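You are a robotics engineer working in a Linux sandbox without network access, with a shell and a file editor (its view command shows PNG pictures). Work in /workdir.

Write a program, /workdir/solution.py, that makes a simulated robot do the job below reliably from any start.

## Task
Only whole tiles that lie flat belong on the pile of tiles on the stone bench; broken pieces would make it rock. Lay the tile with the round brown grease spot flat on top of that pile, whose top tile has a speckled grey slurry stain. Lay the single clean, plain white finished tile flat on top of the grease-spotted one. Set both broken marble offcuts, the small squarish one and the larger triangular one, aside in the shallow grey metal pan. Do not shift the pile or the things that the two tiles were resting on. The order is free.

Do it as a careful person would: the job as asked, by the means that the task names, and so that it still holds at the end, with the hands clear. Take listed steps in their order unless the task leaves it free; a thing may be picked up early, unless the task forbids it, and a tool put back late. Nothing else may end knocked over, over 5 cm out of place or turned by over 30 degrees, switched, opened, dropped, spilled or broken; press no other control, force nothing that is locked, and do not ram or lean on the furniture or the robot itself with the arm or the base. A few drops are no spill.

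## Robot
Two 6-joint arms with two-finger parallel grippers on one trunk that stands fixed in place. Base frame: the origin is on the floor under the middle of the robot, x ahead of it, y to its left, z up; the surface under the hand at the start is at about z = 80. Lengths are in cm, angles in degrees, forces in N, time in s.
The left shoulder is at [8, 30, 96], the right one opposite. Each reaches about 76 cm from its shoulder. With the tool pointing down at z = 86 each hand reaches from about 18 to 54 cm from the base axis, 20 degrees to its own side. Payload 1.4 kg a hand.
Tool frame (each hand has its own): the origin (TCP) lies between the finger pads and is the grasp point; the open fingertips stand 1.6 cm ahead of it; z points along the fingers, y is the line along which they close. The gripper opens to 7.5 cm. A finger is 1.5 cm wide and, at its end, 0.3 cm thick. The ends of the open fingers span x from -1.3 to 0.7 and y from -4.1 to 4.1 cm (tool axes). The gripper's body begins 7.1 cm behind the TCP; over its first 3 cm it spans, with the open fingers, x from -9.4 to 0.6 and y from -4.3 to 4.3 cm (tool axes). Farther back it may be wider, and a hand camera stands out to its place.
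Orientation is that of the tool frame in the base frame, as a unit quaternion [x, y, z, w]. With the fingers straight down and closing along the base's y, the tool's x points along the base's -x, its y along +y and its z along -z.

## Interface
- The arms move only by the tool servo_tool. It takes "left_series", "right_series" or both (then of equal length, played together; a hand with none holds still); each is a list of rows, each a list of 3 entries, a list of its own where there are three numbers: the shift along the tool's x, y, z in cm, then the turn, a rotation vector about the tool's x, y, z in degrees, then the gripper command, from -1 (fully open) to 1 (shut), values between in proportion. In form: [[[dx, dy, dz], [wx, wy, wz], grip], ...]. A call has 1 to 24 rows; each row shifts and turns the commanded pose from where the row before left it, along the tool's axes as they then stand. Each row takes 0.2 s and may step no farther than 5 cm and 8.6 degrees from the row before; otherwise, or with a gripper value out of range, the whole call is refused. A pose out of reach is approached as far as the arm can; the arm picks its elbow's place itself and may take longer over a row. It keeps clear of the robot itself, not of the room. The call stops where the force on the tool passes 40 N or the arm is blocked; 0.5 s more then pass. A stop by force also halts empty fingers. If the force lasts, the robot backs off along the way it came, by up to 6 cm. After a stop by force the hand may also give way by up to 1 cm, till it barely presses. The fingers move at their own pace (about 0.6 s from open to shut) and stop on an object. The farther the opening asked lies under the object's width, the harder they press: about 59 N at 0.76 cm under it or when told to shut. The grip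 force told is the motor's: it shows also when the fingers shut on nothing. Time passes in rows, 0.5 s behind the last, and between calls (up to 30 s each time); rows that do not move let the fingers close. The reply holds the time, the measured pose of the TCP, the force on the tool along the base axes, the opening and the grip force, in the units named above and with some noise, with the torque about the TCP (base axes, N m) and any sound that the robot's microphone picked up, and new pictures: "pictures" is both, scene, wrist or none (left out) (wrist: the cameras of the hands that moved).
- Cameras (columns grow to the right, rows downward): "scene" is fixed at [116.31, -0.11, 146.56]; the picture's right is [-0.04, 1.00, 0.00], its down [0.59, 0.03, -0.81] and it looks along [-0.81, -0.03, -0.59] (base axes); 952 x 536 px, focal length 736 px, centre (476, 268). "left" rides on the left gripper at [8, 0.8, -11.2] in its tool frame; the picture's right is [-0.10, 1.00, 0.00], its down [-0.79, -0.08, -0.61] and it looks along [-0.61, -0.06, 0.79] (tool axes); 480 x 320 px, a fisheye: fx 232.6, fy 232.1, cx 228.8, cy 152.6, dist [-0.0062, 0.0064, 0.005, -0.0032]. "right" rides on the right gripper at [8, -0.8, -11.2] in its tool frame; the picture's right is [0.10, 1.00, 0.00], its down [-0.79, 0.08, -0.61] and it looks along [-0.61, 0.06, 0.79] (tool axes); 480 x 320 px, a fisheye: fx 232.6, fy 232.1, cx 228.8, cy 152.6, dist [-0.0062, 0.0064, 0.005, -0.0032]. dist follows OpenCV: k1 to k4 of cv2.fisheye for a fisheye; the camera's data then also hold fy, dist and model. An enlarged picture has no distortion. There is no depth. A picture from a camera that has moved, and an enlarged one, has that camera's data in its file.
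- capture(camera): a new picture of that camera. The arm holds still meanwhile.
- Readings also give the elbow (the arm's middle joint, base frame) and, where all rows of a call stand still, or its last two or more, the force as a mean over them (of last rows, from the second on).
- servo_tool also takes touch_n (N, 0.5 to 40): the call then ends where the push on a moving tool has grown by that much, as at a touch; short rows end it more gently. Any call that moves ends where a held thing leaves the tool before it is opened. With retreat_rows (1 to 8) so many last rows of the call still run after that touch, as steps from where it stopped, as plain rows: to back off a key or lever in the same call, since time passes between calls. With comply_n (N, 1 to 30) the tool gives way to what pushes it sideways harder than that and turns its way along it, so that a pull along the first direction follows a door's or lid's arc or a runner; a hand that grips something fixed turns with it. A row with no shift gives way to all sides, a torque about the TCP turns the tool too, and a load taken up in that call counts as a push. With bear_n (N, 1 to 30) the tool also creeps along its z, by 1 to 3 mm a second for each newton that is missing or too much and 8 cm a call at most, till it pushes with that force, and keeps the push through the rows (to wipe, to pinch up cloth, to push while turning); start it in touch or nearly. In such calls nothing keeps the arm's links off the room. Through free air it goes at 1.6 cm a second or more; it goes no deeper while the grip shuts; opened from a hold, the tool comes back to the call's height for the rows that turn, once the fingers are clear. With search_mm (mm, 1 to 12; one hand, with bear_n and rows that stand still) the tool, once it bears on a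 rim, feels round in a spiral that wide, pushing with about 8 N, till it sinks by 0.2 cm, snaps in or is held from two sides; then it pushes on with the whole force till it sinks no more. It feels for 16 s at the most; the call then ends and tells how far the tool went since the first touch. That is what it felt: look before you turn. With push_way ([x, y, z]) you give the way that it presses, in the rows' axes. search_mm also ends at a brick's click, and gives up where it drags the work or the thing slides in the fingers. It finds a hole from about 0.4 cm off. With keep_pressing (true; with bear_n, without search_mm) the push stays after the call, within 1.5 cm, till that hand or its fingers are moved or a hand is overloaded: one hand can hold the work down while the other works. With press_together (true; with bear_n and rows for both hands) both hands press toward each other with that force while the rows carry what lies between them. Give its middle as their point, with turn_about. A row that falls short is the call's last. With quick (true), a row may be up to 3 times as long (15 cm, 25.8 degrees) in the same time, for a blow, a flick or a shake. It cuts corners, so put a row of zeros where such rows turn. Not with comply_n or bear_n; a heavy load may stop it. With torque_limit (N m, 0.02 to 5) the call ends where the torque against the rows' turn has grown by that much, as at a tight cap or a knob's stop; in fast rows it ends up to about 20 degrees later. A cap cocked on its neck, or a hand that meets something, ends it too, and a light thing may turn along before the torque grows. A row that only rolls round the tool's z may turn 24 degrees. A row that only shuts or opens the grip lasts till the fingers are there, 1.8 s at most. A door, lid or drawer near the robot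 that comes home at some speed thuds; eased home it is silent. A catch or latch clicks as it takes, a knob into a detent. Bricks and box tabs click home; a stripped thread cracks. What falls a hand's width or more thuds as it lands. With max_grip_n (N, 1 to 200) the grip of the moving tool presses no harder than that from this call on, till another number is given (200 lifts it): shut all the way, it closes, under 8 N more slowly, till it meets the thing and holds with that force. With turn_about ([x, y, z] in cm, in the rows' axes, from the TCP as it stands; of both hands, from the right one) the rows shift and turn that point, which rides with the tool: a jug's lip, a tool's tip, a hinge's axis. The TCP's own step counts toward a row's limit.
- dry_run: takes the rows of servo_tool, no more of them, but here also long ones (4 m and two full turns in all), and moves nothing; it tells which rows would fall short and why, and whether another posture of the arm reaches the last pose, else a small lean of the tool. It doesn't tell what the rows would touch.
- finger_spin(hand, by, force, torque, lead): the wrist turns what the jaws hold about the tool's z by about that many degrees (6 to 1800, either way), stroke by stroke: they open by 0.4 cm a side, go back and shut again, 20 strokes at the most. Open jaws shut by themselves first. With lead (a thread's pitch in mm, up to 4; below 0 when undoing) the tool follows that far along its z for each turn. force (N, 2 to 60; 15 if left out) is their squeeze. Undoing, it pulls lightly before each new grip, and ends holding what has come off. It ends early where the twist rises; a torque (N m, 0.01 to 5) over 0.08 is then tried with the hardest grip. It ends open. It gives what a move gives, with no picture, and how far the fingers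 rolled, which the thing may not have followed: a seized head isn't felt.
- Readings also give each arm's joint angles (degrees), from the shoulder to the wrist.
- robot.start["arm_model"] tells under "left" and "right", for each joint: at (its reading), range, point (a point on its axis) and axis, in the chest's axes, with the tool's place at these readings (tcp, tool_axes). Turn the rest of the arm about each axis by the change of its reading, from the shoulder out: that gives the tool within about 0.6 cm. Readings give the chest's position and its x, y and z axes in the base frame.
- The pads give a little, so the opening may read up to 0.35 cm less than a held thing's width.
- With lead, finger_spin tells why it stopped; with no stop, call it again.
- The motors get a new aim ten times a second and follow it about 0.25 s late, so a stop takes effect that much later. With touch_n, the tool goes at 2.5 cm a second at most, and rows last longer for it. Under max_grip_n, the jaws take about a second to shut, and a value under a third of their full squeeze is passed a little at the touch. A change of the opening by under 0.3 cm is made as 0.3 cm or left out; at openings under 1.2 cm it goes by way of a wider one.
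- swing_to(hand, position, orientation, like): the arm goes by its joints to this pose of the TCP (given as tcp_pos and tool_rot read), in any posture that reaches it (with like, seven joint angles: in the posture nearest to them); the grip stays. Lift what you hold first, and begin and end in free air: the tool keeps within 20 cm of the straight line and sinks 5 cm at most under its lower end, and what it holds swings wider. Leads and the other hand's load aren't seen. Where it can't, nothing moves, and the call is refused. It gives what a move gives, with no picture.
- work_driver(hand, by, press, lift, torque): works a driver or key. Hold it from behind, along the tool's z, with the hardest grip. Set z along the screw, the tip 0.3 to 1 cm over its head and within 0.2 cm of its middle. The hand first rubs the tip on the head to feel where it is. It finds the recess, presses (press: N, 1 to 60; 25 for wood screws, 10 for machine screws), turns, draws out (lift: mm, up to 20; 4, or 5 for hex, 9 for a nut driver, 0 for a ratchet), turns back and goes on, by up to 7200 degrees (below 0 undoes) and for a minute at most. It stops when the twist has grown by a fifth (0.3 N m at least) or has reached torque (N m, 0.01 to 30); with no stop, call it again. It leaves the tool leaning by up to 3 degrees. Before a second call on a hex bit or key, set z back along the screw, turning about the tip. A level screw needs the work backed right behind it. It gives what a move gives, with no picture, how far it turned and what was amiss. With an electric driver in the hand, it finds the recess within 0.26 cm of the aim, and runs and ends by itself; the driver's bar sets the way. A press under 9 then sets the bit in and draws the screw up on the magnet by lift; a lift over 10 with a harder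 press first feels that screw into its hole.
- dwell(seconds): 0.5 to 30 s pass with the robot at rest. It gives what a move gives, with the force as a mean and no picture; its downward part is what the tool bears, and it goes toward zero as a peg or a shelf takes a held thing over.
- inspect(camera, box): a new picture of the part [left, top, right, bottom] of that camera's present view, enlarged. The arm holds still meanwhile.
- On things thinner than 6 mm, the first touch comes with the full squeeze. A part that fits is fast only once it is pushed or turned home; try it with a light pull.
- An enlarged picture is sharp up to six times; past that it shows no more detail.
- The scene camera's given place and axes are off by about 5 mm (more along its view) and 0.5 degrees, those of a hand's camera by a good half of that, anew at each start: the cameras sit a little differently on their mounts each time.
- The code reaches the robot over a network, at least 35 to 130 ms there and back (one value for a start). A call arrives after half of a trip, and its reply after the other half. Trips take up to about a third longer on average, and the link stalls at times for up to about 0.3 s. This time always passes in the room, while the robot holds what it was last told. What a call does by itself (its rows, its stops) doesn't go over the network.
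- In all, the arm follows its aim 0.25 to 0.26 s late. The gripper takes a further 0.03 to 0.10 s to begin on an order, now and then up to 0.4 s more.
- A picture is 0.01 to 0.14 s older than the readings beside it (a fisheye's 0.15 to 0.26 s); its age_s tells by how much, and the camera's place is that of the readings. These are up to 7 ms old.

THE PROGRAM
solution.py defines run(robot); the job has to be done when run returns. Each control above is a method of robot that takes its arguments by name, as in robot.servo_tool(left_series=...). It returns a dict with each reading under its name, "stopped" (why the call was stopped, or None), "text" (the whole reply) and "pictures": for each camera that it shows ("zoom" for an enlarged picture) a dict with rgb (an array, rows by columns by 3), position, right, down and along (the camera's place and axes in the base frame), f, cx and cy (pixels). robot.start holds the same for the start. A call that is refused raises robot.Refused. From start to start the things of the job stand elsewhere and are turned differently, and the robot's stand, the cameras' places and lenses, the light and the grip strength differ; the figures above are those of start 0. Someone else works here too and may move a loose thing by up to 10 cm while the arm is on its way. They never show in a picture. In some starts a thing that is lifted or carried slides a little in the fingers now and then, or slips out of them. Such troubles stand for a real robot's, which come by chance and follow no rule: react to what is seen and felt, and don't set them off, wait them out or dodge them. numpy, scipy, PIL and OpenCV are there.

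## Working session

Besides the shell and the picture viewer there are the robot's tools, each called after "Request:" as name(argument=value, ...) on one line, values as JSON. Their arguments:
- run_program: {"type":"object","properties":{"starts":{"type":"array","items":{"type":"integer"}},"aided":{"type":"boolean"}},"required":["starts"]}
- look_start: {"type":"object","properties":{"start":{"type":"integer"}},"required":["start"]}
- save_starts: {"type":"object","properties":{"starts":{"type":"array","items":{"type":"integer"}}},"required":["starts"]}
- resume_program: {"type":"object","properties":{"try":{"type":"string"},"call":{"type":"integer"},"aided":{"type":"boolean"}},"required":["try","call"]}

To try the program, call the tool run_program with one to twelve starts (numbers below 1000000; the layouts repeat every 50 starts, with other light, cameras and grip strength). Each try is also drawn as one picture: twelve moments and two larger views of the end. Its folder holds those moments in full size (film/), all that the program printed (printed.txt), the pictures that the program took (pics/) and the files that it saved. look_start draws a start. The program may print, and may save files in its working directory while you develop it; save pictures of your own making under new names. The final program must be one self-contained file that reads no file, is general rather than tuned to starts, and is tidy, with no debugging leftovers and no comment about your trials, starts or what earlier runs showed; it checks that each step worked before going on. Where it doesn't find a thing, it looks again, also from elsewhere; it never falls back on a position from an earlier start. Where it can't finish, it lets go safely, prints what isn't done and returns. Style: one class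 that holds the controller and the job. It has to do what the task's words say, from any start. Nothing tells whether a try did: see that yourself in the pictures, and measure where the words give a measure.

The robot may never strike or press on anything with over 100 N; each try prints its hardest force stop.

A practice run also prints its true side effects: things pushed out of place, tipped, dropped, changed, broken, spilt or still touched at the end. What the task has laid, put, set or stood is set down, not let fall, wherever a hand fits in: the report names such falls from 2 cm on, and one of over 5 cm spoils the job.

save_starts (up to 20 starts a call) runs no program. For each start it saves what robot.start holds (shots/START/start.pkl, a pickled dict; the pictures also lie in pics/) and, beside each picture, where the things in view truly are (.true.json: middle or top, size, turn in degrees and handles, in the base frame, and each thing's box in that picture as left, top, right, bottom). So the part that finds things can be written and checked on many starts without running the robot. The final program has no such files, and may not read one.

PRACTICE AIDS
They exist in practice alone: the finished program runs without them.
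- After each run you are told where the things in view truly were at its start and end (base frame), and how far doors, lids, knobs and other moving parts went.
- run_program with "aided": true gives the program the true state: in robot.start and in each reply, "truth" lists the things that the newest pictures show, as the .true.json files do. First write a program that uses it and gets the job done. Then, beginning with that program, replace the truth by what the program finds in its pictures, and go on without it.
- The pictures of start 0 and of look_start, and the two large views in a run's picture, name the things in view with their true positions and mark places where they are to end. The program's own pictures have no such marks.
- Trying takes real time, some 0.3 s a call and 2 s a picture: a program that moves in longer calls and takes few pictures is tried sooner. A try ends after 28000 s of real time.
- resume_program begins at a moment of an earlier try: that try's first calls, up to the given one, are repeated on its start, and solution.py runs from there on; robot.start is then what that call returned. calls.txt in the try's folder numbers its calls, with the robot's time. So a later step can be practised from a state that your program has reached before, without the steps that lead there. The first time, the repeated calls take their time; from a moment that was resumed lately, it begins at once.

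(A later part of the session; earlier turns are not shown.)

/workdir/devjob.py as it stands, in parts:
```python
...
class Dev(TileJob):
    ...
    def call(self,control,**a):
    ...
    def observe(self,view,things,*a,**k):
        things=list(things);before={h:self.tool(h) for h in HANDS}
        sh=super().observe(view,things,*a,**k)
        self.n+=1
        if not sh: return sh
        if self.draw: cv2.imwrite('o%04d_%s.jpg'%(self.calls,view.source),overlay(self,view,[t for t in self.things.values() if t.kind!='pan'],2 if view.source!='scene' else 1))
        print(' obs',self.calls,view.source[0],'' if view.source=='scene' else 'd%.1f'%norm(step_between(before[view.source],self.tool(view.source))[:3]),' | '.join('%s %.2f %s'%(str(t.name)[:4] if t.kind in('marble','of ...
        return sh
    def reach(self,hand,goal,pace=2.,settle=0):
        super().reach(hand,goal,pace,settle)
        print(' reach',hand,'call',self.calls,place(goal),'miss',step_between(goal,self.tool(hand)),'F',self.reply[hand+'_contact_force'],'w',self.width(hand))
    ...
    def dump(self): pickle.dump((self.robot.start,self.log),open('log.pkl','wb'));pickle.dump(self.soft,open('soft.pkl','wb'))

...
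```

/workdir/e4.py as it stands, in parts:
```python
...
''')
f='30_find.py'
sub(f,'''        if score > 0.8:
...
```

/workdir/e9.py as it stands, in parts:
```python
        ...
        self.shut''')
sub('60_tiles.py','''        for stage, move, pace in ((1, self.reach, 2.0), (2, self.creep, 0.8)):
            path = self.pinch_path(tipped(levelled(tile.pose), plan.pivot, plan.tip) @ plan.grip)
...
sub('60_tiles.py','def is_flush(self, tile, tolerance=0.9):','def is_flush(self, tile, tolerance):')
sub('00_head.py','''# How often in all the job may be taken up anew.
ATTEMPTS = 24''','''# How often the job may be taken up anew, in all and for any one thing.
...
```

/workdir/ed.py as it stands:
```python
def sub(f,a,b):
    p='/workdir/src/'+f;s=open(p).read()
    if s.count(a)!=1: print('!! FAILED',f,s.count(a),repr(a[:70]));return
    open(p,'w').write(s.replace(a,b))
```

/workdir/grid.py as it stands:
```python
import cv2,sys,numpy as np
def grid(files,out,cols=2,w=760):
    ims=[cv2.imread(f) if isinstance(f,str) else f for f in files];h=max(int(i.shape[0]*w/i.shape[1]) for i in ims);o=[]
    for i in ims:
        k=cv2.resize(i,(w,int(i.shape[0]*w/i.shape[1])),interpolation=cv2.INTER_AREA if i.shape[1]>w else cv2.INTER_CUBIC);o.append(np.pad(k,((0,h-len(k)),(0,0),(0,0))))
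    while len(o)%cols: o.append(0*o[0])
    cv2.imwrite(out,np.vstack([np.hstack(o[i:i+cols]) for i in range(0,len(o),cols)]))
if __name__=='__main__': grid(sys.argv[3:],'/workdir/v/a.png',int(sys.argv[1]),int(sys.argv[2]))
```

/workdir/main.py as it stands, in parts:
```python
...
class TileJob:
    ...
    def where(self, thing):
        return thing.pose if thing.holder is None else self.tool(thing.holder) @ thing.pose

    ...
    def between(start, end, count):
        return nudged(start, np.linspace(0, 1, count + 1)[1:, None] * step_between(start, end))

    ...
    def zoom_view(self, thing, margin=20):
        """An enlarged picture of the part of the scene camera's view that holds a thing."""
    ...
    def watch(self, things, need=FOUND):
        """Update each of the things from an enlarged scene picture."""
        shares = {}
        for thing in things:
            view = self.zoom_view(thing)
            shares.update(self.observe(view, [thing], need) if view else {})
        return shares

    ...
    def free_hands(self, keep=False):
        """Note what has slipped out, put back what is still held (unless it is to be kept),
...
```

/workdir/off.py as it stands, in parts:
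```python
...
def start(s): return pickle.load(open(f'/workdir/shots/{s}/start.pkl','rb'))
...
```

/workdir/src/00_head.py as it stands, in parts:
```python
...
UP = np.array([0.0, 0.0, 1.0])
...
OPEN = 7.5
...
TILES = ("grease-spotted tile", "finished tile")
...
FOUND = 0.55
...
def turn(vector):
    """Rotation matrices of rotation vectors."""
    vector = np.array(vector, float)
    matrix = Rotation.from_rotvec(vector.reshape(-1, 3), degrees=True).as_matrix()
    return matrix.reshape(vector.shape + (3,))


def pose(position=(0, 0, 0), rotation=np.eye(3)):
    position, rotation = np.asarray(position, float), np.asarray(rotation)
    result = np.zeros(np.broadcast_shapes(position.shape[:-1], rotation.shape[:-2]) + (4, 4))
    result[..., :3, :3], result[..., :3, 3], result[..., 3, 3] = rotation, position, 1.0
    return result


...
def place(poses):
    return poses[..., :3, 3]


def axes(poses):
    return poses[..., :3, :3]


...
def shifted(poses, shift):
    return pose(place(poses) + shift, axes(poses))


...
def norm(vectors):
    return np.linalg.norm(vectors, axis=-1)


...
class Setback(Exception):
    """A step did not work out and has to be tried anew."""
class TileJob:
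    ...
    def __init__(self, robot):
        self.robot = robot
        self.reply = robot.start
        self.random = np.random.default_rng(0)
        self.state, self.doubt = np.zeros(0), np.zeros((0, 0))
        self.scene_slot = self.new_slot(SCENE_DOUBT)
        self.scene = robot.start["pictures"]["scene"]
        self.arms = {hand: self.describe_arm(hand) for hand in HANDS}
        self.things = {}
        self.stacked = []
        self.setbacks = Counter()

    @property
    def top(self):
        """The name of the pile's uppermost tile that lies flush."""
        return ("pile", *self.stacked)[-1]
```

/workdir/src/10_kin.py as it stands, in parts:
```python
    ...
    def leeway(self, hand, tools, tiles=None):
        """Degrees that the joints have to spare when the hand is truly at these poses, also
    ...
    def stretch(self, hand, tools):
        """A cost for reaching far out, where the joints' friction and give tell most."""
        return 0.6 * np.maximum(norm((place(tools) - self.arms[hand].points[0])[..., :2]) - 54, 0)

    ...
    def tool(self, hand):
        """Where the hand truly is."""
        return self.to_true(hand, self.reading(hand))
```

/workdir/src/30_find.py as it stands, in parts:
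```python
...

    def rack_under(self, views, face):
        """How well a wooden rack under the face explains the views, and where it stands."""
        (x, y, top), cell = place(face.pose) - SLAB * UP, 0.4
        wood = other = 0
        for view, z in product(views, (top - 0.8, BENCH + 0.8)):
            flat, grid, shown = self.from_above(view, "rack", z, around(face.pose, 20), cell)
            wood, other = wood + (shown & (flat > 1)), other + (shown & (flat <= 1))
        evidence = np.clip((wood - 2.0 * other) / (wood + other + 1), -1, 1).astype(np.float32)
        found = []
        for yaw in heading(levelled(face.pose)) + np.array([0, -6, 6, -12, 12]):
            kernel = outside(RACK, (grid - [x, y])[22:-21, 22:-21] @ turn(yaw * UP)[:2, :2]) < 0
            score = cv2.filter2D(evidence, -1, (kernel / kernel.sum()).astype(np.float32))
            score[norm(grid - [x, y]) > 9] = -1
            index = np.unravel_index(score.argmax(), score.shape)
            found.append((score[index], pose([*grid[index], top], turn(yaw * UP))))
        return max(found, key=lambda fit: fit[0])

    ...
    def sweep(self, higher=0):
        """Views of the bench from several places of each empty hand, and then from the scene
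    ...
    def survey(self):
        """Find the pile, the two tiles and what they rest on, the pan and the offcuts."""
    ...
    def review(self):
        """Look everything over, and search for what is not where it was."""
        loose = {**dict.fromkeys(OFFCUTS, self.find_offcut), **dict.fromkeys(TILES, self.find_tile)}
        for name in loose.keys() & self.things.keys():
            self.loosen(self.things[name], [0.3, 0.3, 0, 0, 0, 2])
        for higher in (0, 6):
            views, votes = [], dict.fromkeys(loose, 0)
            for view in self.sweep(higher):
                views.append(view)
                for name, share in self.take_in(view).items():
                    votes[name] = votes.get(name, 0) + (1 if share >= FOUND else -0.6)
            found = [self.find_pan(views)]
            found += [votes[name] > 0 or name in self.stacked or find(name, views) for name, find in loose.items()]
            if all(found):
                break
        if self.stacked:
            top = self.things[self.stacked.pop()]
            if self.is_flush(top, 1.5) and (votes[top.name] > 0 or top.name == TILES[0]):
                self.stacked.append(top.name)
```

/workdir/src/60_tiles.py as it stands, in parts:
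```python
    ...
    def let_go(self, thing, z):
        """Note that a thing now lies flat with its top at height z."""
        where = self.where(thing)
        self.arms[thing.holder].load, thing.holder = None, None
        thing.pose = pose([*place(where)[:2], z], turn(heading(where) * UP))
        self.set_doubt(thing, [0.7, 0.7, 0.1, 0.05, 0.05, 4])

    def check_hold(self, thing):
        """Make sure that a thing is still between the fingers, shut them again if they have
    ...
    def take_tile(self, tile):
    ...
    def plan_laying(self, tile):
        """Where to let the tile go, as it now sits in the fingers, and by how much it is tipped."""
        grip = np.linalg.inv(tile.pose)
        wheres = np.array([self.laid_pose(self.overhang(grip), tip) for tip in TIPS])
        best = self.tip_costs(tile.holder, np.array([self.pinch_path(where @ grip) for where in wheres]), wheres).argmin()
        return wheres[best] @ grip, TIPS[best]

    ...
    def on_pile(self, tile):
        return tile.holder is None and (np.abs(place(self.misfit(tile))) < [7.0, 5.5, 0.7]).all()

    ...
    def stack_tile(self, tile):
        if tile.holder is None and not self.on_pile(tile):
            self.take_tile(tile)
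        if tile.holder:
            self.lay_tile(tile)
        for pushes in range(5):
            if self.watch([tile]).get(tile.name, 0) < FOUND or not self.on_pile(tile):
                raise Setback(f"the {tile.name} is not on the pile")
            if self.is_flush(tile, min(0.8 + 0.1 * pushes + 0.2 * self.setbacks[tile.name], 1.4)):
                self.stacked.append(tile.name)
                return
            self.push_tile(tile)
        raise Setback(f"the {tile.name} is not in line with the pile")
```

```bash
cd /workdir; cat > e10.py <<'E'
from ed import sub
sub('10_kin.py','''        return 0.6 * np.maximum(norm((place(tools) - self.arms[hand].points[0])[..., :2]) - 54, 0)''','''        return 0.07 * np.maximum(norm((place(tools) - self.arms[hand].points[0])[..., :2]) - 52, 0) ** 2''')
sub('00_head.py','''        self.things = {}
        self.stacked = []
''','''        self.things = {}
        self.stains = {}
        self.stacked = []
''')
sub('30_find.py','''        self.things = {}
        for face, name in ((spotted''','''        self.things = {}
        self.stains = {name: stains[face.name] for name, face in zip(("pile", *TILES), (pile, spotted, clean))}
        for face, name in ((spotted''')
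sub('30_find.py','''    def rack_under(self''','''    def recognise(self, views, tile):
        """Whether the face that shows in a tile's place is its own, and not the one beneath."""
        stain = self.stain(views, tile)
        return min(self.stains, key=lambda name: abs(self.stains[name] - stain)) == tile.name

    def rack_under(self''')
sub('30_find.py','''(votes[top.name] > 0 or top.name == TILES[0]):''','''(top.name == TILES[0] or votes[top.name] > 0 and self.recognise(views, top)):''')
sub('60_tiles.py','''            if self.watch([tile]).get(tile.name, 0) < FOUND or not self.on_pile(tile):
                raise Setback(f"the {tile.name} is not on the pile")
''','''            view = self.zoom_view(tile)
            if not (view and self.observe(view, [tile]).get(tile.name, 0) >= FOUND
                    and self.on_pile(tile) and self.recognise([view], tile)):
                del self.things[tile.name]
                raise Setback(f"the {tile.name} is not on the pile")
''')
E
python e10.py; ./build.sh; python -c "import main"
cat > dropdev.py <<'E'
from devjob import *
def droprun(robot,yaw=0,lift=2.5):
    """practice: let each tile go over its gap, and record what the cameras then show"""
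    sys.stdout=open('dev.txt','w',buffering=1)
    j=Dev(robot);j.draw=False;rng=np.random.default_rng(int(abs(robot.start['right_tcp_pos'][0])*1000));out=[]
    try:
        j.survey()
        for name in TILES:
            t=j.things[name];j.take_tile(t);h=t.holder
            a,b=j.tool(h),j.plan_laying(t)[0];z=max(place(a)[2],place(b)[2])+lift
            a,b=(shifted(x,(z-place(x)[2])*UP) for x in(a,b))
            j.reach(h,a,1.2,1);j.check_hold(t)
            f=rng.uniform(.3,.7);mid=j.between(a,b,100)[int(f*100)]
            if yaw:
                w=mid@t.pose;c=[pose(place(w),turn(y*UP)@axes(w))@np.linalg.inv(t.pose) for y in(yaw,-yaw)]
                mid=max(c,key=lambda x:j.leeway(h,x,w))
            j.reach(h,mid,1.2);was=j.where(t)
            j.call('servo_tool',**{h+'_series':[[[0,0,0],[0,0,0],1-2*3.0/OPEN]]*4})
            j.let_go(t,place(t.origin)[2]);j.arms[h].opening=3.0
            j.free_hands();del j.things[name];views=list(j.sweep())
            print('DROP',name[:4],h,'f %.2f'%f,place(was),'->',{k:j.T[name][k] for k in('centre','yaw','tilt')})
            out.append((name,was,[(v.source,v.picture,{k:x for k,x in v.reply.items() if k not in('pictures','text','truth')}) for v in views],j.log[-1][4],j.calls))
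    except (Exception,SystemExit): traceback.print_exc(file=sys.stdout)
    pickle.dump((robot.start,out),open('drop.pkl','wb'));j.dump();sys.stdout.close();sys.stdout=sys.__stdout__
    print(''.join(l for l in open('dev.txt') if l.startswith(('Setback','DROP','Traceback','main.Setback','   STOP')))[-900:])
E
cat > solution.py <<'E'
import sys;sys.path.insert(0,'/workdir')
from dropdev import *
def run(robot): droprun(robot)
E
```

```text
(no output)
```

Request:
run_program(starts=[0], aided=true)

```text
start 0: the program ran to its end; ended at 201 s after 143 calls; force stops 0; side effects: tile wax was dropped, not set down; finished tile was let fall 13 cm into its place; picture: runs/027_start0/film.png
truly, at the start (base frame, cm): grease-spotted tile middle [58.5, -15.2, 87.5], turned 90.0 degrees; slurry-stained tile middle [59.0, 5.0, 90.5], turned 90.0 degrees; finished tile middle [56.4, 27.5, 93.0], turned 90.0 degrees; marble offcut middle [47.3, 15.8, 80.5], turned 153.0 degrees; settling pan middle [42.0, -9.0, 81.1], turned 180.0 degrees; marble offcut middle [49.1, -35.7, 80.5], turned 98.0 degrees; drying rack middle [59.0, -20.0, 83.5], turned 90.0 degrees; spare polishing wheel middle [56.5, 27.9, 86.2], turned 90.0 degrees; batch card middle [68.0, -53.0, 80.1], turned -90.0 degrees; raw tile middle [59.0, 5.0, 88.5], turned 90.0 degrees; raw tile middle [59.0, 5.0, 89.5], turned 90.0 degrees; raw tile middle [59.0, 5.0, 87.5], turned 90.0 degrees; raw tile middle [59.0, 5.0, 84.5], turned 90.0 degrees; raw tile middle [59.0, 5.0, 83.5], turned 90.0 degrees; raw tile middle [59.0, 5.0, 82.5], turned 90.0 degrees; raw tile middle [59.0, 5.0, 81.5], turned 90.0 degrees
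truly, at the end (base frame, cm): grease-spotted tile middle [56.6, -8.4, 84.3], turned 91.0 degrees; slurry-stained tile middle [59.0, 5.0, 90.5], turned 90.0 degrees; finished tile middle [47.3, 17.4, 81.5], turned -92.0 degrees; marble offcut middle [47.2, 15.7, 80.5], turned 153.0 degrees; settling pan middle [42.0, -9.0, 81.1], turned 180.0 degrees; marble offcut middle [49.1, -35.7, 80.5], turned 98.0 degrees; spare polishing wheel middle [56.5, 27.9, 86.3], turned 90.0 degrees; drying rack middle [59.0, -20.3, 83.5], turned 91.0 degrees; batch card middle [68.0, -53.0, 80.1], turned -90.0 degrees
   STOPPED 52 stopped in row 2 (right hand): the held thing left the tool; the commanded pose is now the measured one
DROP grea right f 0.32 [57.9  -8.85 94.23] -> {'centre': [56.6, -8.4, 84.3], 'yaw': 91.0, 'tilt': 40}
DROP fini left f 0.68 [55.82 12.43 96.91] -> {'centre': [47.3, 17.4, 81.5], 'yaw': -92.0, 'tilt': 173}
```

```bash
cd /workdir; python grid.py 2 760 $(ls runs/027_start0/film/* | sed -n '6p;12p'); ls runs/027_start0/film | head -20
```

```text
00_0s.png
01_16s.png
02_26s.png
03_55s.png
04_71s.png
05_90s.png
06_103s.png
07_121s.png
08_138s.png
09_165s.png
10_184s.png
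11_201s.png
```

View /workdir/v/a.png

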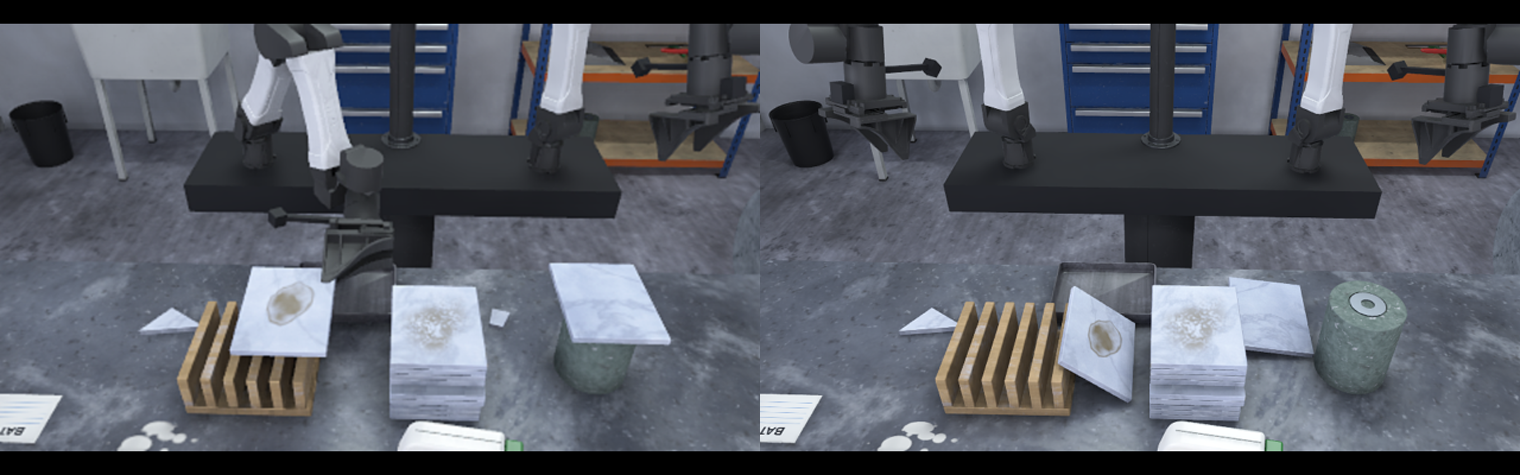

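Request:
run_program(starts=[1,3,4,6,16,22,30,33], aided=true)

```text
start 1: the program ran to its end; ended at 204 s after 140 calls; force stops 0; side effects: tile wax was dropped, not set down; grease-spotted tile was let fall 5 cm into its place; finished tile was let fall 10 cm into its place; picture: runs/028_start1/film.png
truly, at the start (base frame, cm): grease-spotted tile middle [63.5, -10.2, 87.5], turned 90.0 degrees; slurry-stained tile middle [64.0, 10.0, 90.5], turned 90.0 degrees; finished tile middle [61.4, 32.5, 93.0], turned 90.0 degrees; marble offcut middle [50.1, 19.8, 80.5], turned -63.0 degrees; settling pan middle [47.0, -4.0, 81.1], turned 180.0 degrees; marble offcut middle [48.0, -19.4, 80.5], turned -163.0 degrees; spare polishing wheel middle [61.5, 32.9, 86.2], turned 90.0 degrees; drying rack middle [64.0, -15.0, 83.5], turned 90.0 degrees; raw tile middle [64.0, 10.0, 88.5], turned 90.0 degrees; raw tile middle [64.0, 10.0, 89.5], turned 90.0 degrees; raw tile middle [64.0, 10.0, 87.5], turned 90.0 degrees; raw tile middle [64.0, 10.0, 84.5], turned 90.0 degrees; raw tile middle [64.0, 10.0, 83.5], turned 90.0 degrees; raw tile middle [64.0, 10.0, 82.5], turned 90.0 degrees; raw tile middle [64.0, 10.0, 81.5], turned 90.0 degrees; raw tile middle [64.0, 10.0, 80.5], turned 90.0 degrees
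truly, at the end (base frame, cm): grease-spotted tile middle [61.2, 1.3, 85.7], turned 89.0 degrees; slurry-stained tile middle [64.0, 10.1, 90.5], turned 89.0 degrees; finished tile middle [56.2, 25.6, 85.7], turned -97.0 degrees; marble offcut middle [48.5, 18.6, 80.5], turned -43.0 degrees; settling pan middle [47.0, -4.0, 81.1], turned 180.0 degrees; marble offcut middle [48.0, -19.4, 80.5], turned -163.0 degrees; spare polishing wheel middle [61.5, 32.9, 86.3], turned 90.0 degrees
DROP grea right f 0.59 [61.92  1.95 94.07] -> {'centre': [61.2, 1.3, 85.7], 'yaw': 89.0, 'tilt': 67}
DROP fini left f 0.49 [61.38 21.54 95.9 ] -> {'centre': [56.2, 25.6, 85.7], 'yaw': -97.0, 'tilt': 115}

start 3: the program ran to its end; ended at 209 s after 147 calls; force stops 0; side effects: tile wax was dropped, not set down; finished tile was let fall 8 cm into its place; picture: runs/028_start3/film.png
truly, at the start (base frame, cm): grease-spotted tile middle [53.5, -15.2, 87.5], turned 90.0 degrees; slurry-stained tile middle [54.0, 5.0, 90.5], turned 90.0 degrees; finished tile middle [51.4, 27.5, 93.0], turned 90.0 degrees; marble offcut middle [38.2, 12.5, 80.5], turned -141.0 degrees; settling pan middle [35.4, -8.1, 81.1], turned 166.0 degrees; marble offcut middle [35.8, -33.5, 80.5], turned 49.0 degrees; drying rack middle [54.0, -20.0, 83.5], turned 90.0 degrees; spare polishing wheel middle [51.5, 27.9, 86.2], turned 90.0 degrees; batch card middle [63.0, -53.0, 80.1], turned -90.0 degrees; raw tile middle [54.0, 5.0, 88.5], turned 90.0 degrees; raw tile middle [54.0, 5.0, 89.5], turned 90.0 degrees; raw tile middle [54.0, 5.0, 87.5], turned 90.0 degrees; raw tile middle [54.0, 5.0, 84.5], turned 90.0 degrees; raw tile middle [54.0, 5.0, 83.5], turned 90.0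 degrees; raw tile middle [54.0, 5.0, 82.5], turned 90.0 degrees; raw tile middle [54.0, 5.0, 81.5], turned 90.0 degrees
truly, at the end (base frame, cm): grease-spotted tile middle [50.7, -7.8, 84.7], turned 109.0 degrees; slurry-stained tile middle [54.0, 4.3, 90.5], turned 88.0 degrees; finished tile middle [58.3, 18.8, 85.2], turned 22.0 degrees; marble offcut middle [38.2, 12.5, 80.5], turned -141.0 degrees; settling pan middle [35.3, -8.1, 81.1], turned 166.0 degrees; marble offcut middle [35.8, -33.5, 80.5], turned 49.0 degrees; spare polishing wheel middle [51.5, 27.9, 86.3], turned 90.0 degrees; drying rack middle [54.0, -20.1, 83.5], turned 90.0 degrees; batch card middle [63.0, -53.0, 80.1], turned -90.0 degrees; rubber stamp middle [64.0, -64.0, 83.9], turned -90.0 degrees; green belt button middle [63.0, 69.0, 88.2], slid to -0.0 (shut 0.0, open 0.5)
truly, parts that move: green belt button slides from 0 (shut) to 5 (open) mm: -0 at the start, -0 to -0 on the way, -0 at the end
DROP grea right f 0.38 [52.53 -7.59 93.99] -> {'centre': [50.7, -7.8, 84.7], 'yaw': 109.0, 'tilt': 33}
   STOPPED 111 stopped in row 2 (left hand): the held thing left the tool; the commanded pose is now the measured one
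DROP fini left f 0.34 [51.3  19.47 96.85] -> {'centre': [58.3, 18.8, 85.2], 'yaw': 22.0, 'tilt': 140}

start 4: the program ran to its end; ended at 209 s after 146 calls; force stops 0; side effects: tile wax was dropped, not set down; finished tile was let fall 6 cm into its place; picture: runs/028_start4/film.png
truly, at the start (base frame, cm): grease-spotted tile middle [53.5, -10.2, 87.5], turned 90.0 degrees; slurry-stained tile middle [54.0, 10.0, 90.5], turned 90.0 degrees; finished tile middle [51.4, 32.5, 93.0], turned 90.0 degrees; marble offcut middle [34.8, 12.0, 80.5], turned -114.0 degrees; settling pan middle [36.4, -2.6, 81.1], turned -17.0 degrees; marble offcut middle [38.3, -22.3, 80.5], turned -1.0 degrees; spare polishing wheel middle [51.5, 32.9, 86.2], turned 90.0 degrees; drying rack middle [54.0, -15.0, 83.5], turned 90.0 degrees; batch card middle [63.0, -48.0, 80.1], turned -90.0 degrees; raw tile middle [54.0, 10.0, 88.5], turned 90.0 degrees; raw tile middle [54.0, 10.0, 89.5], turned 90.0 degrees; raw tile middle [54.0, 10.0, 87.5], turned 90.0 degrees; raw tile middle [54.0, 10.0, 84.5], turned 90.0 degrees; raw tile middle [54.0, 10.0, 83.5], turned 90.0 degrees; raw tile middle [54.0, 10.0, 82.5], turned 90.0 degrees; raw tile middle [54.0, 10.0, 81.5], turned 90.0 degrees
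truly, at the end (base frame, cm): grease-spotted tile middle [52.3, -2.4, 84.7], turned 105.0 degrees; slurry-stained tile middle [54.0, 10.0, 90.5], turned 90.0 degrees; finished tile middle [55.7, 26.1, 87.0], turned 33.0 degrees; marble offcut middle [34.8, 12.0, 80.5], turned -114.0 degrees; settling pan middle [36.4, -2.6, 81.1], turned -17.0 degrees; marble offcut middle [38.3, -22.3, 80.5], turned -1.0 degrees; spare polishing wheel middle [51.5, 32.9, 86.3], turned 90.0 degrees; batch card middle [63.0, -48.0, 80.1], turned -90.0 degrees; drying rack middle [54.0, -15.1, 83.5], turned 90.0 degrees; rubber stamp middle [64.0, -59.0, 83.9], turned -90.0 degrees; raw tile middle [54.0, 10.0, 89.5], turned 90.0 degrees; raw tile middle [54.0, 10.0, 88.5], turned 90.0 degrees; raw tile middle [54.0, 10.0, 87.5], turned 90.0 degrees; raw tile middle [54.0, 10.0, 84.5], turned 90.0 degrees; raw tile middle [55.5, 10.0, 86.5], turned 90.0 degrees
DROP grea right f 0.37 [52.75 -2.77 93.49] -> {'centre': [52.3, -2.4, 84.7], 'yaw': 105.0, 'tilt': 33}
DROP fini right f 0.36 [51.76 25.09 95.64] -> {'centre': [55.7, 26.1, 87.0], 'yaw': 33.0, 'tilt': 66}

start 6: the program ran to its end; ended at 204 s after 146 calls; force stops 0; side effects: tile wax was dropped, not set down; finished tile was let fall 7 cm into its place; picture: runs/028_start6/film.png
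truly, at the start (base frame, cm): grease-spotted tile middle [58.5, -20.2, 87.5], turned 90.0 degrees; slurry-stained tile middle [59.0, 0.0, 90.5], turned 90.0 degrees; finished tile middle [56.4, 22.5, 93.0], turned 90.0 degrees; marble offcut middle [45.3, 0.7, 80.5], turned 107.0 degrees; settling pan middle [41.4, -15.4, 81.1], turned 170.0 degrees; marble offcut middle [40.3, -34.0, 80.5], turned -94.0 degrees; drying rack middle [59.0, -25.0, 83.5], turned 90.0 degrees; spare polishing wheel middle [56.5, 22.9, 86.2], turned 90.0 degrees; raw tile middle [59.0, 0.0, 88.5], turned 90.0 degrees; raw tile middle [59.0, 0.0, 89.5], turned 90.0 degrees; raw tile middle [59.0, 0.0, 87.5], turned 90.0 degrees; raw tile middle [59.0, 0.0, 84.5], turned 90.0 degrees; raw tile middle [59.0, 0.0, 83.5], turned 90.0 degrees; raw tile middle [59.0, 0.0, 82.5], turned 90.0 degrees; raw tile middle [59.0, 0.0, 81.5], turned 90.0 degrees; raw tile middle [59.0, 0.0, 80.5], turned 90.0 degrees
truly, at the end (base frame, cm): grease-spotted tile middle [56.6, -12.5, 84.7], turned 105.0 degrees; slurry-stained tile middle [59.0, 0.0, 90.5], turned 90.0 degrees; finished tile middle [60.8, 15.0, 86.7], turned 32.0 degrees; marble offcut middle [45.3, 0.7, 80.5], turned 107.0 degrees; settling pan middle [41.4, -15.4, 81.1], turned 170.0 degrees; marble offcut middle [40.3, -34.0, 80.5], turned -94.0 degrees; spare polishing wheel middle [56.5, 22.9, 86.3], turned 91.0 degrees; drying rack middle [58.9, -25.2, 83.5], turned 89.0 degrees
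truly, parts that move: green belt button slides from 0 (shut) to 5 (open) mm: -0 at the start, -0 to -0 on the way, -0 at the end
DROP grea right f 0.37 [ 57.81 -12.76  93.41] -> {'centre': [56.6, -12.5, 84.7], 'yaw': 105.0, 'tilt': 32}
DROP fini left f 0.36 [56.43 14.03 96.06] -> {'centre': [60.8, 15.0, 86.7], 'yaw': 32.0, 'tilt': 59}

start 16: the program ran to its end; ended at 205 s after 140 calls; force stops 0; side effects: tile wax was dropped, not set down; finished tile was let fall 7 cm into its place; picture: runs/028_start16/film.png
truly, at the start (base frame, cm): grease-spotted tile middle [63.5, -20.2, 87.5], turned 90.0 degrees; slurry-stained tile middle [64.0, 0.0, 90.5], turned 90.0 degrees; finished tile middle [61.4, 22.5, 93.0], turned 90.0 degrees; marble offcut middle [45.1, 5.1, 80.5], turned 123.0 degrees; settling pan middle [47.0, -14.0, 81.1], turned 180.0 degrees; marble offcut middle [47.0, -31.7, 80.5], turned 128.0 degrees; spare polishing wheel middle [61.5, 22.9, 86.2], turned 90.0 degrees; drying rack middle [64.0, -25.0, 83.5], turned 90.0 degrees; raw tile middle [64.0, 0.0, 88.5], turned 90.0 degrees; raw tile middle [64.0, 0.0, 89.5], turned 90.0 degrees; raw tile middle [64.0, 0.0, 87.5], turned 90.0 degrees; raw tile middle [64.0, 0.0, 84.5], turned 90.0 degrees; raw tile middle [64.0, 0.0, 83.5], turned 90.0 degrees; raw tile middle [64.0, 0.0, 82.5], turned 90.0 degrees; raw tile middle [64.0, 0.0, 81.5], turned 90.0 degrees; raw tile middle [64.0, 0.0, 80.5], turned 90.0 degrees
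truly, at the end (base frame, cm): grease-spotted tile middle [61.1, -13.4, 84.3], turned 90.0 degrees; slurry-stained tile middle [64.0, 0.0, 90.5], turned 90.0 degrees; finished tile middle [65.9, 12.0, 85.3], turned 0.0 degrees; marble offcut middle [45.1, 5.1, 80.5], turned 123.0 degrees; settling pan middle [47.0, -14.0, 81.1], turned 180.0 degrees; marble offcut middle [47.0, -31.7, 80.5], turned 128.0 degrees; spare polishing wheel middle [61.5, 22.9, 86.3], turned 90.0 degrees; drying rack middle [64.0, -25.2, 83.5], turned 90.0 degrees
DROP grea right f 0.30 [ 62.48 -13.48  94.12] -> {'centre': [61.1, -13.4, 84.3], 'yaw': 90.0, 'tilt': 41}
DROP fini left f 0.38 [60.78 13.68 96.26] -> {'centre': [65.9, 12.0, 85.3], 'yaw': 0.0, 'tilt': 41}

start 22: the program ran to its end; ended at 208 s after 138 calls; force stops 0; side effects: tile wax was dropped, not set down; grease-spotted tile was let fall 4 cm into its place; finished tile was let fall 8 cm into its place; picture: runs/028_start22/film.png
truly, at the start (base frame, cm): grease-spotted tile middle [63.5, -15.2, 87.5], turned 90.0 degrees; slurry-stained tile middle [64.0, 5.0, 90.5], turned 90.0 degrees; finished tile middle [61.4, 27.5, 93.0], turned 90.0 degrees; marble offcut middle [40.9, 4.7, 80.5], turned -54.0 degrees; settling pan middle [47.0, -9.0, 81.1], turned 180.0 degrees; marble offcut middle [42.9, -25.4, 80.5], turned 22.0 degrees; spare polishing wheel middle [61.5, 27.9, 86.2], turned 90.0 degrees; drying rack middle [64.0, -20.0, 83.5], turned 90.0 degrees; raw tile middle [64.0, 5.0, 88.5], turned 90.0 degrees; raw tile middle [64.0, 5.0, 89.5], turned 90.0 degrees; raw tile middle [64.0, 5.0, 87.5], turned 90.0 degrees; raw tile middle [64.0, 5.0, 84.5], turned 90.0 degrees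; raw tile middle [64.0, 5.0, 83.5], turned 90.0 degrees; raw tile middle [64.0, 5.0, 82.5], turned 90.0 degrees; raw tile middle [64.0, 5.0, 81.5], turned 90.0 degrees; raw tile middle [64.0, 5.0, 80.5], turned 90.0 degrees
truly, at the end (base frame, cm): grease-spotted tile middle [62.1, -4.2, 85.5], turned 90.0 degrees; slurry-stained tile middle [64.1, 5.1, 90.5], turned 90.0 degrees; finished tile middle [58.7, 15.8, 84.4], turned -90.0 degrees; marble offcut middle [40.9, 4.7, 80.5], turned -54.0 degrees; settling pan middle [47.0, -9.0, 81.1], turned -180.0 degrees; marble offcut middle [42.9, -25.4, 80.5], turned 22.0 degrees; spare polishing wheel middle [61.5, 27.9, 86.3], turned 90.0 degrees
DROP grea right f 0.50 [61.5  -4.75 94.19] -> {'centre': [62.1, -4.0, 85.5], 'yaw': 90.0, 'tilt': 61}
DROP fini left f 0.38 [61.39 19.22 95.24] -> {'centre': [58.7, 15.8, 84.4], 'yaw': -90.0, 'tilt': 138}

start 30: the program ran to its end; ended at 196 s after 139 calls; force stops 0; side effects: tile wax was dropped, not set down; tile seal was dropped, not set down; grease-spotted tile was let fall 8 cm into its place; finished tile was let fall 9 cm into its place; picture: runs/028_start30/film.png
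truly, at the start (base frame, cm): grease-spotted tile middle [63.5, -15.2, 87.5], turned 90.0 degrees; slurry-stained tile middle [64.0, 5.0, 90.5], turned 90.0 degrees; finished tile middle [61.4, 27.5, 93.0], turned 90.0 degrees; marble offcut middle [52.0, 17.4, 80.5], turned -172.0 degrees; settling pan middle [47.0, -9.0, 81.1], turned 180.0 degrees; marble offcut middle [44.8, -34.7, 80.5], turned 170.0 degrees; spare polishing wheel middle [61.5, 27.9, 86.2], turned 90.0 degrees; drying rack middle [64.0, -20.0, 83.5], turned 90.0 degrees; raw tile middle [64.0, 5.0, 88.5], turned 90.0 degrees; raw tile middle [64.0, 5.0, 89.5], turned 90.0 degrees; raw tile middle [64.0, 5.0, 87.5], turned 90.0 degrees; raw tile middle [64.0, 5.0, 84.5], turned 90.0 degrees; raw tile middle [64.0, 5.0, 83.5], turned 90.0 degrees; raw tile middle [64.0, 5.0, 82.5], turned 90.0 degrees; raw tile middle [64.0, 5.0, 81.5], turned 90.0 degrees; raw tile middle [64.0, 5.0, 80.5], turned 90.0 degrees
truly, at the end (base frame, cm): grease-spotted tile middle [60.7, -4.9, 85.0], turned 90.0 degrees; slurry-stained tile middle [64.1, 5.4, 90.5], turned 89.0 degrees; finished tile middle [47.9, 18.2, 80.5], turned 31.0 degrees; marble offcut middle [57.3, 21.5, 80.5], turned -173.0 degrees; settling pan middle [46.6, -9.0, 81.1], turned -180.0 degrees; marble offcut middle [44.8, -34.7, 80.5], turned 170.0 degrees; spare polishing wheel middle [61.5, 27.9, 86.3], turned 90.0 degrees
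DROP grea right f 0.44 [62.72 -6.43 93.75] -> {'centre': [60.7, -4.9, 85.0], 'yaw': 90.0, 'tilt': 51}
DROP fini left f 0.36 [61.63 19.07 94.3 ] -> {'centre': [47.9, 18.2, 80.5], 'yaw': 31.0, 'tilt': 0}

start 33: the program ran to its end; ended at 210 s after 138 calls; force stops 0; side effects: tile wax was dropped, not set down; finished tile was let fall 15 cm into its place; picture: runs/028_start33/film.png
truly, at the start (base frame, cm): grease-spotted tile middle [63.5, -10.2, 87.5], turned 90.0 degrees; slurry-stained tile middle [64.0, 10.0, 90.5], turned 90.0 degrees; finished tile middle [61.4, 32.5, 93.0], turned 90.0 degrees; marble offcut middle [49.1, 11.1, 80.5], turned 134.0 degrees; settling pan middle [48.2, -3.6, 81.1], turned -2.0 degrees; marble offcut middle [45.8, -25.8, 80.5], turned -27.0 degrees; spare polishing wheel middle [61.5, 32.9, 86.2], turned 90.0 degrees; drying rack middle [64.0, -15.0, 83.5], turned 90.0 degrees; raw tile middle [64.0, 10.0, 88.5], turned 90.0 degrees; raw tile middle [64.0, 10.0, 89.5], turned 90.0 degrees; raw tile middle [64.0, 10.0, 87.5], turned 90.0 degrees; raw tile middle [64.0, 10.0, 84.5], turned 90.0 degrees; raw tile middle [64.0, 10.0, 83.5], turned 90.0 degrees; raw tile middle [64.0, 10.0, 82.5], turned 90.0 degrees; raw tile middle [64.0, 10.0, 81.5], turned 90.0 degrees; raw tile middle [64.0, 10.0, 80.5], turned 90.0 degrees
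truly, at the end (base frame, cm): grease-spotted tile middle [61.6, -2.3, 84.8], turned 104.0 degrees; slurry-stained tile middle [64.0, 10.0, 90.5], turned 90.0 degrees; finished tile middle [53.8, 22.8, 80.5], turned -96.0 degrees; marble offcut middle [49.1, 11.1, 80.5], turned 134.0 degrees; settling pan middle [48.2, -3.6, 81.1], turned -2.0 degrees; marble offcut middle [45.8, -25.8, 80.5], turned -27.0 degrees; spare polishing wheel middle [61.5, 33.0, 86.3], turned 90.0 degrees
DROP grea right f 0.32 [62.14 -4.4  94.54] -> {'centre': [61.6, -2.3, 84.8], 'yaw': 104.0, 'tilt': 33}
DROP fini left f 0.57 [60.71 19.74 95.96] -> {'centre': [53.8, 22.8, 80.5], 'yaw': -96.0, 'tilt': 180}
```

```bash
cd /workdir; ls; wc -l src/*.py; cat solution.py; cat build.sh
```

```text
__pycache__
build.sh
ctl.py
dev.py
devjob.py
devsol.py
dropdev.py
e1.py
e10.py
e2.py
e3.py
e4.py
e5.py
e6.py
e7.py
e8.py
e9.py
ed.py
fallback1.py
grid.py
kin.py
lg.sh
main.py
mont.py
off.py
pics
runs
shots
sm.sh
solution.py
src
src_bak1
src_bak2
src_bak3
src_bak4
start0
summ.py
t1.py
t10.py
t11.py
t12.py
t13.py
t14.py
t15.py
t16.py
t17.py
t18.py
t19.py
t2.py
t20.py
t21.py
t22.py
t23.py
t24.py
t25.py
t26.py
t27.py
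t28.py
t29.py
t3.py
t30.py
t31.py
t32.py
t33.py
t34.py
t35.py
t36.py
t37.py
t38.py
t38.txt
t39.py
t4.py
t40.py
t41.py
t42.py
t43.py
t44.py
t45.py
t46.py
t5.py
t6.py
t7.py
t8.py
t9.py
v
  243 src/00_head.py
  141 src/10_kin.py
  286 src/20_est.py
  242 src/30_find.py
   73 src/40_space.py
  194 src/50_move.py
  230 src/60_tiles.py
  249 src/70_offcuts.py
   93 src/80_job.py
 1751 total
import sys;sys.path.insert(0,'/workdir')
from dropdev import *
def run(robot): droprun(robot)
#!/bin/bash
cat /workdir/src/*.py > /workdir/main.py
```

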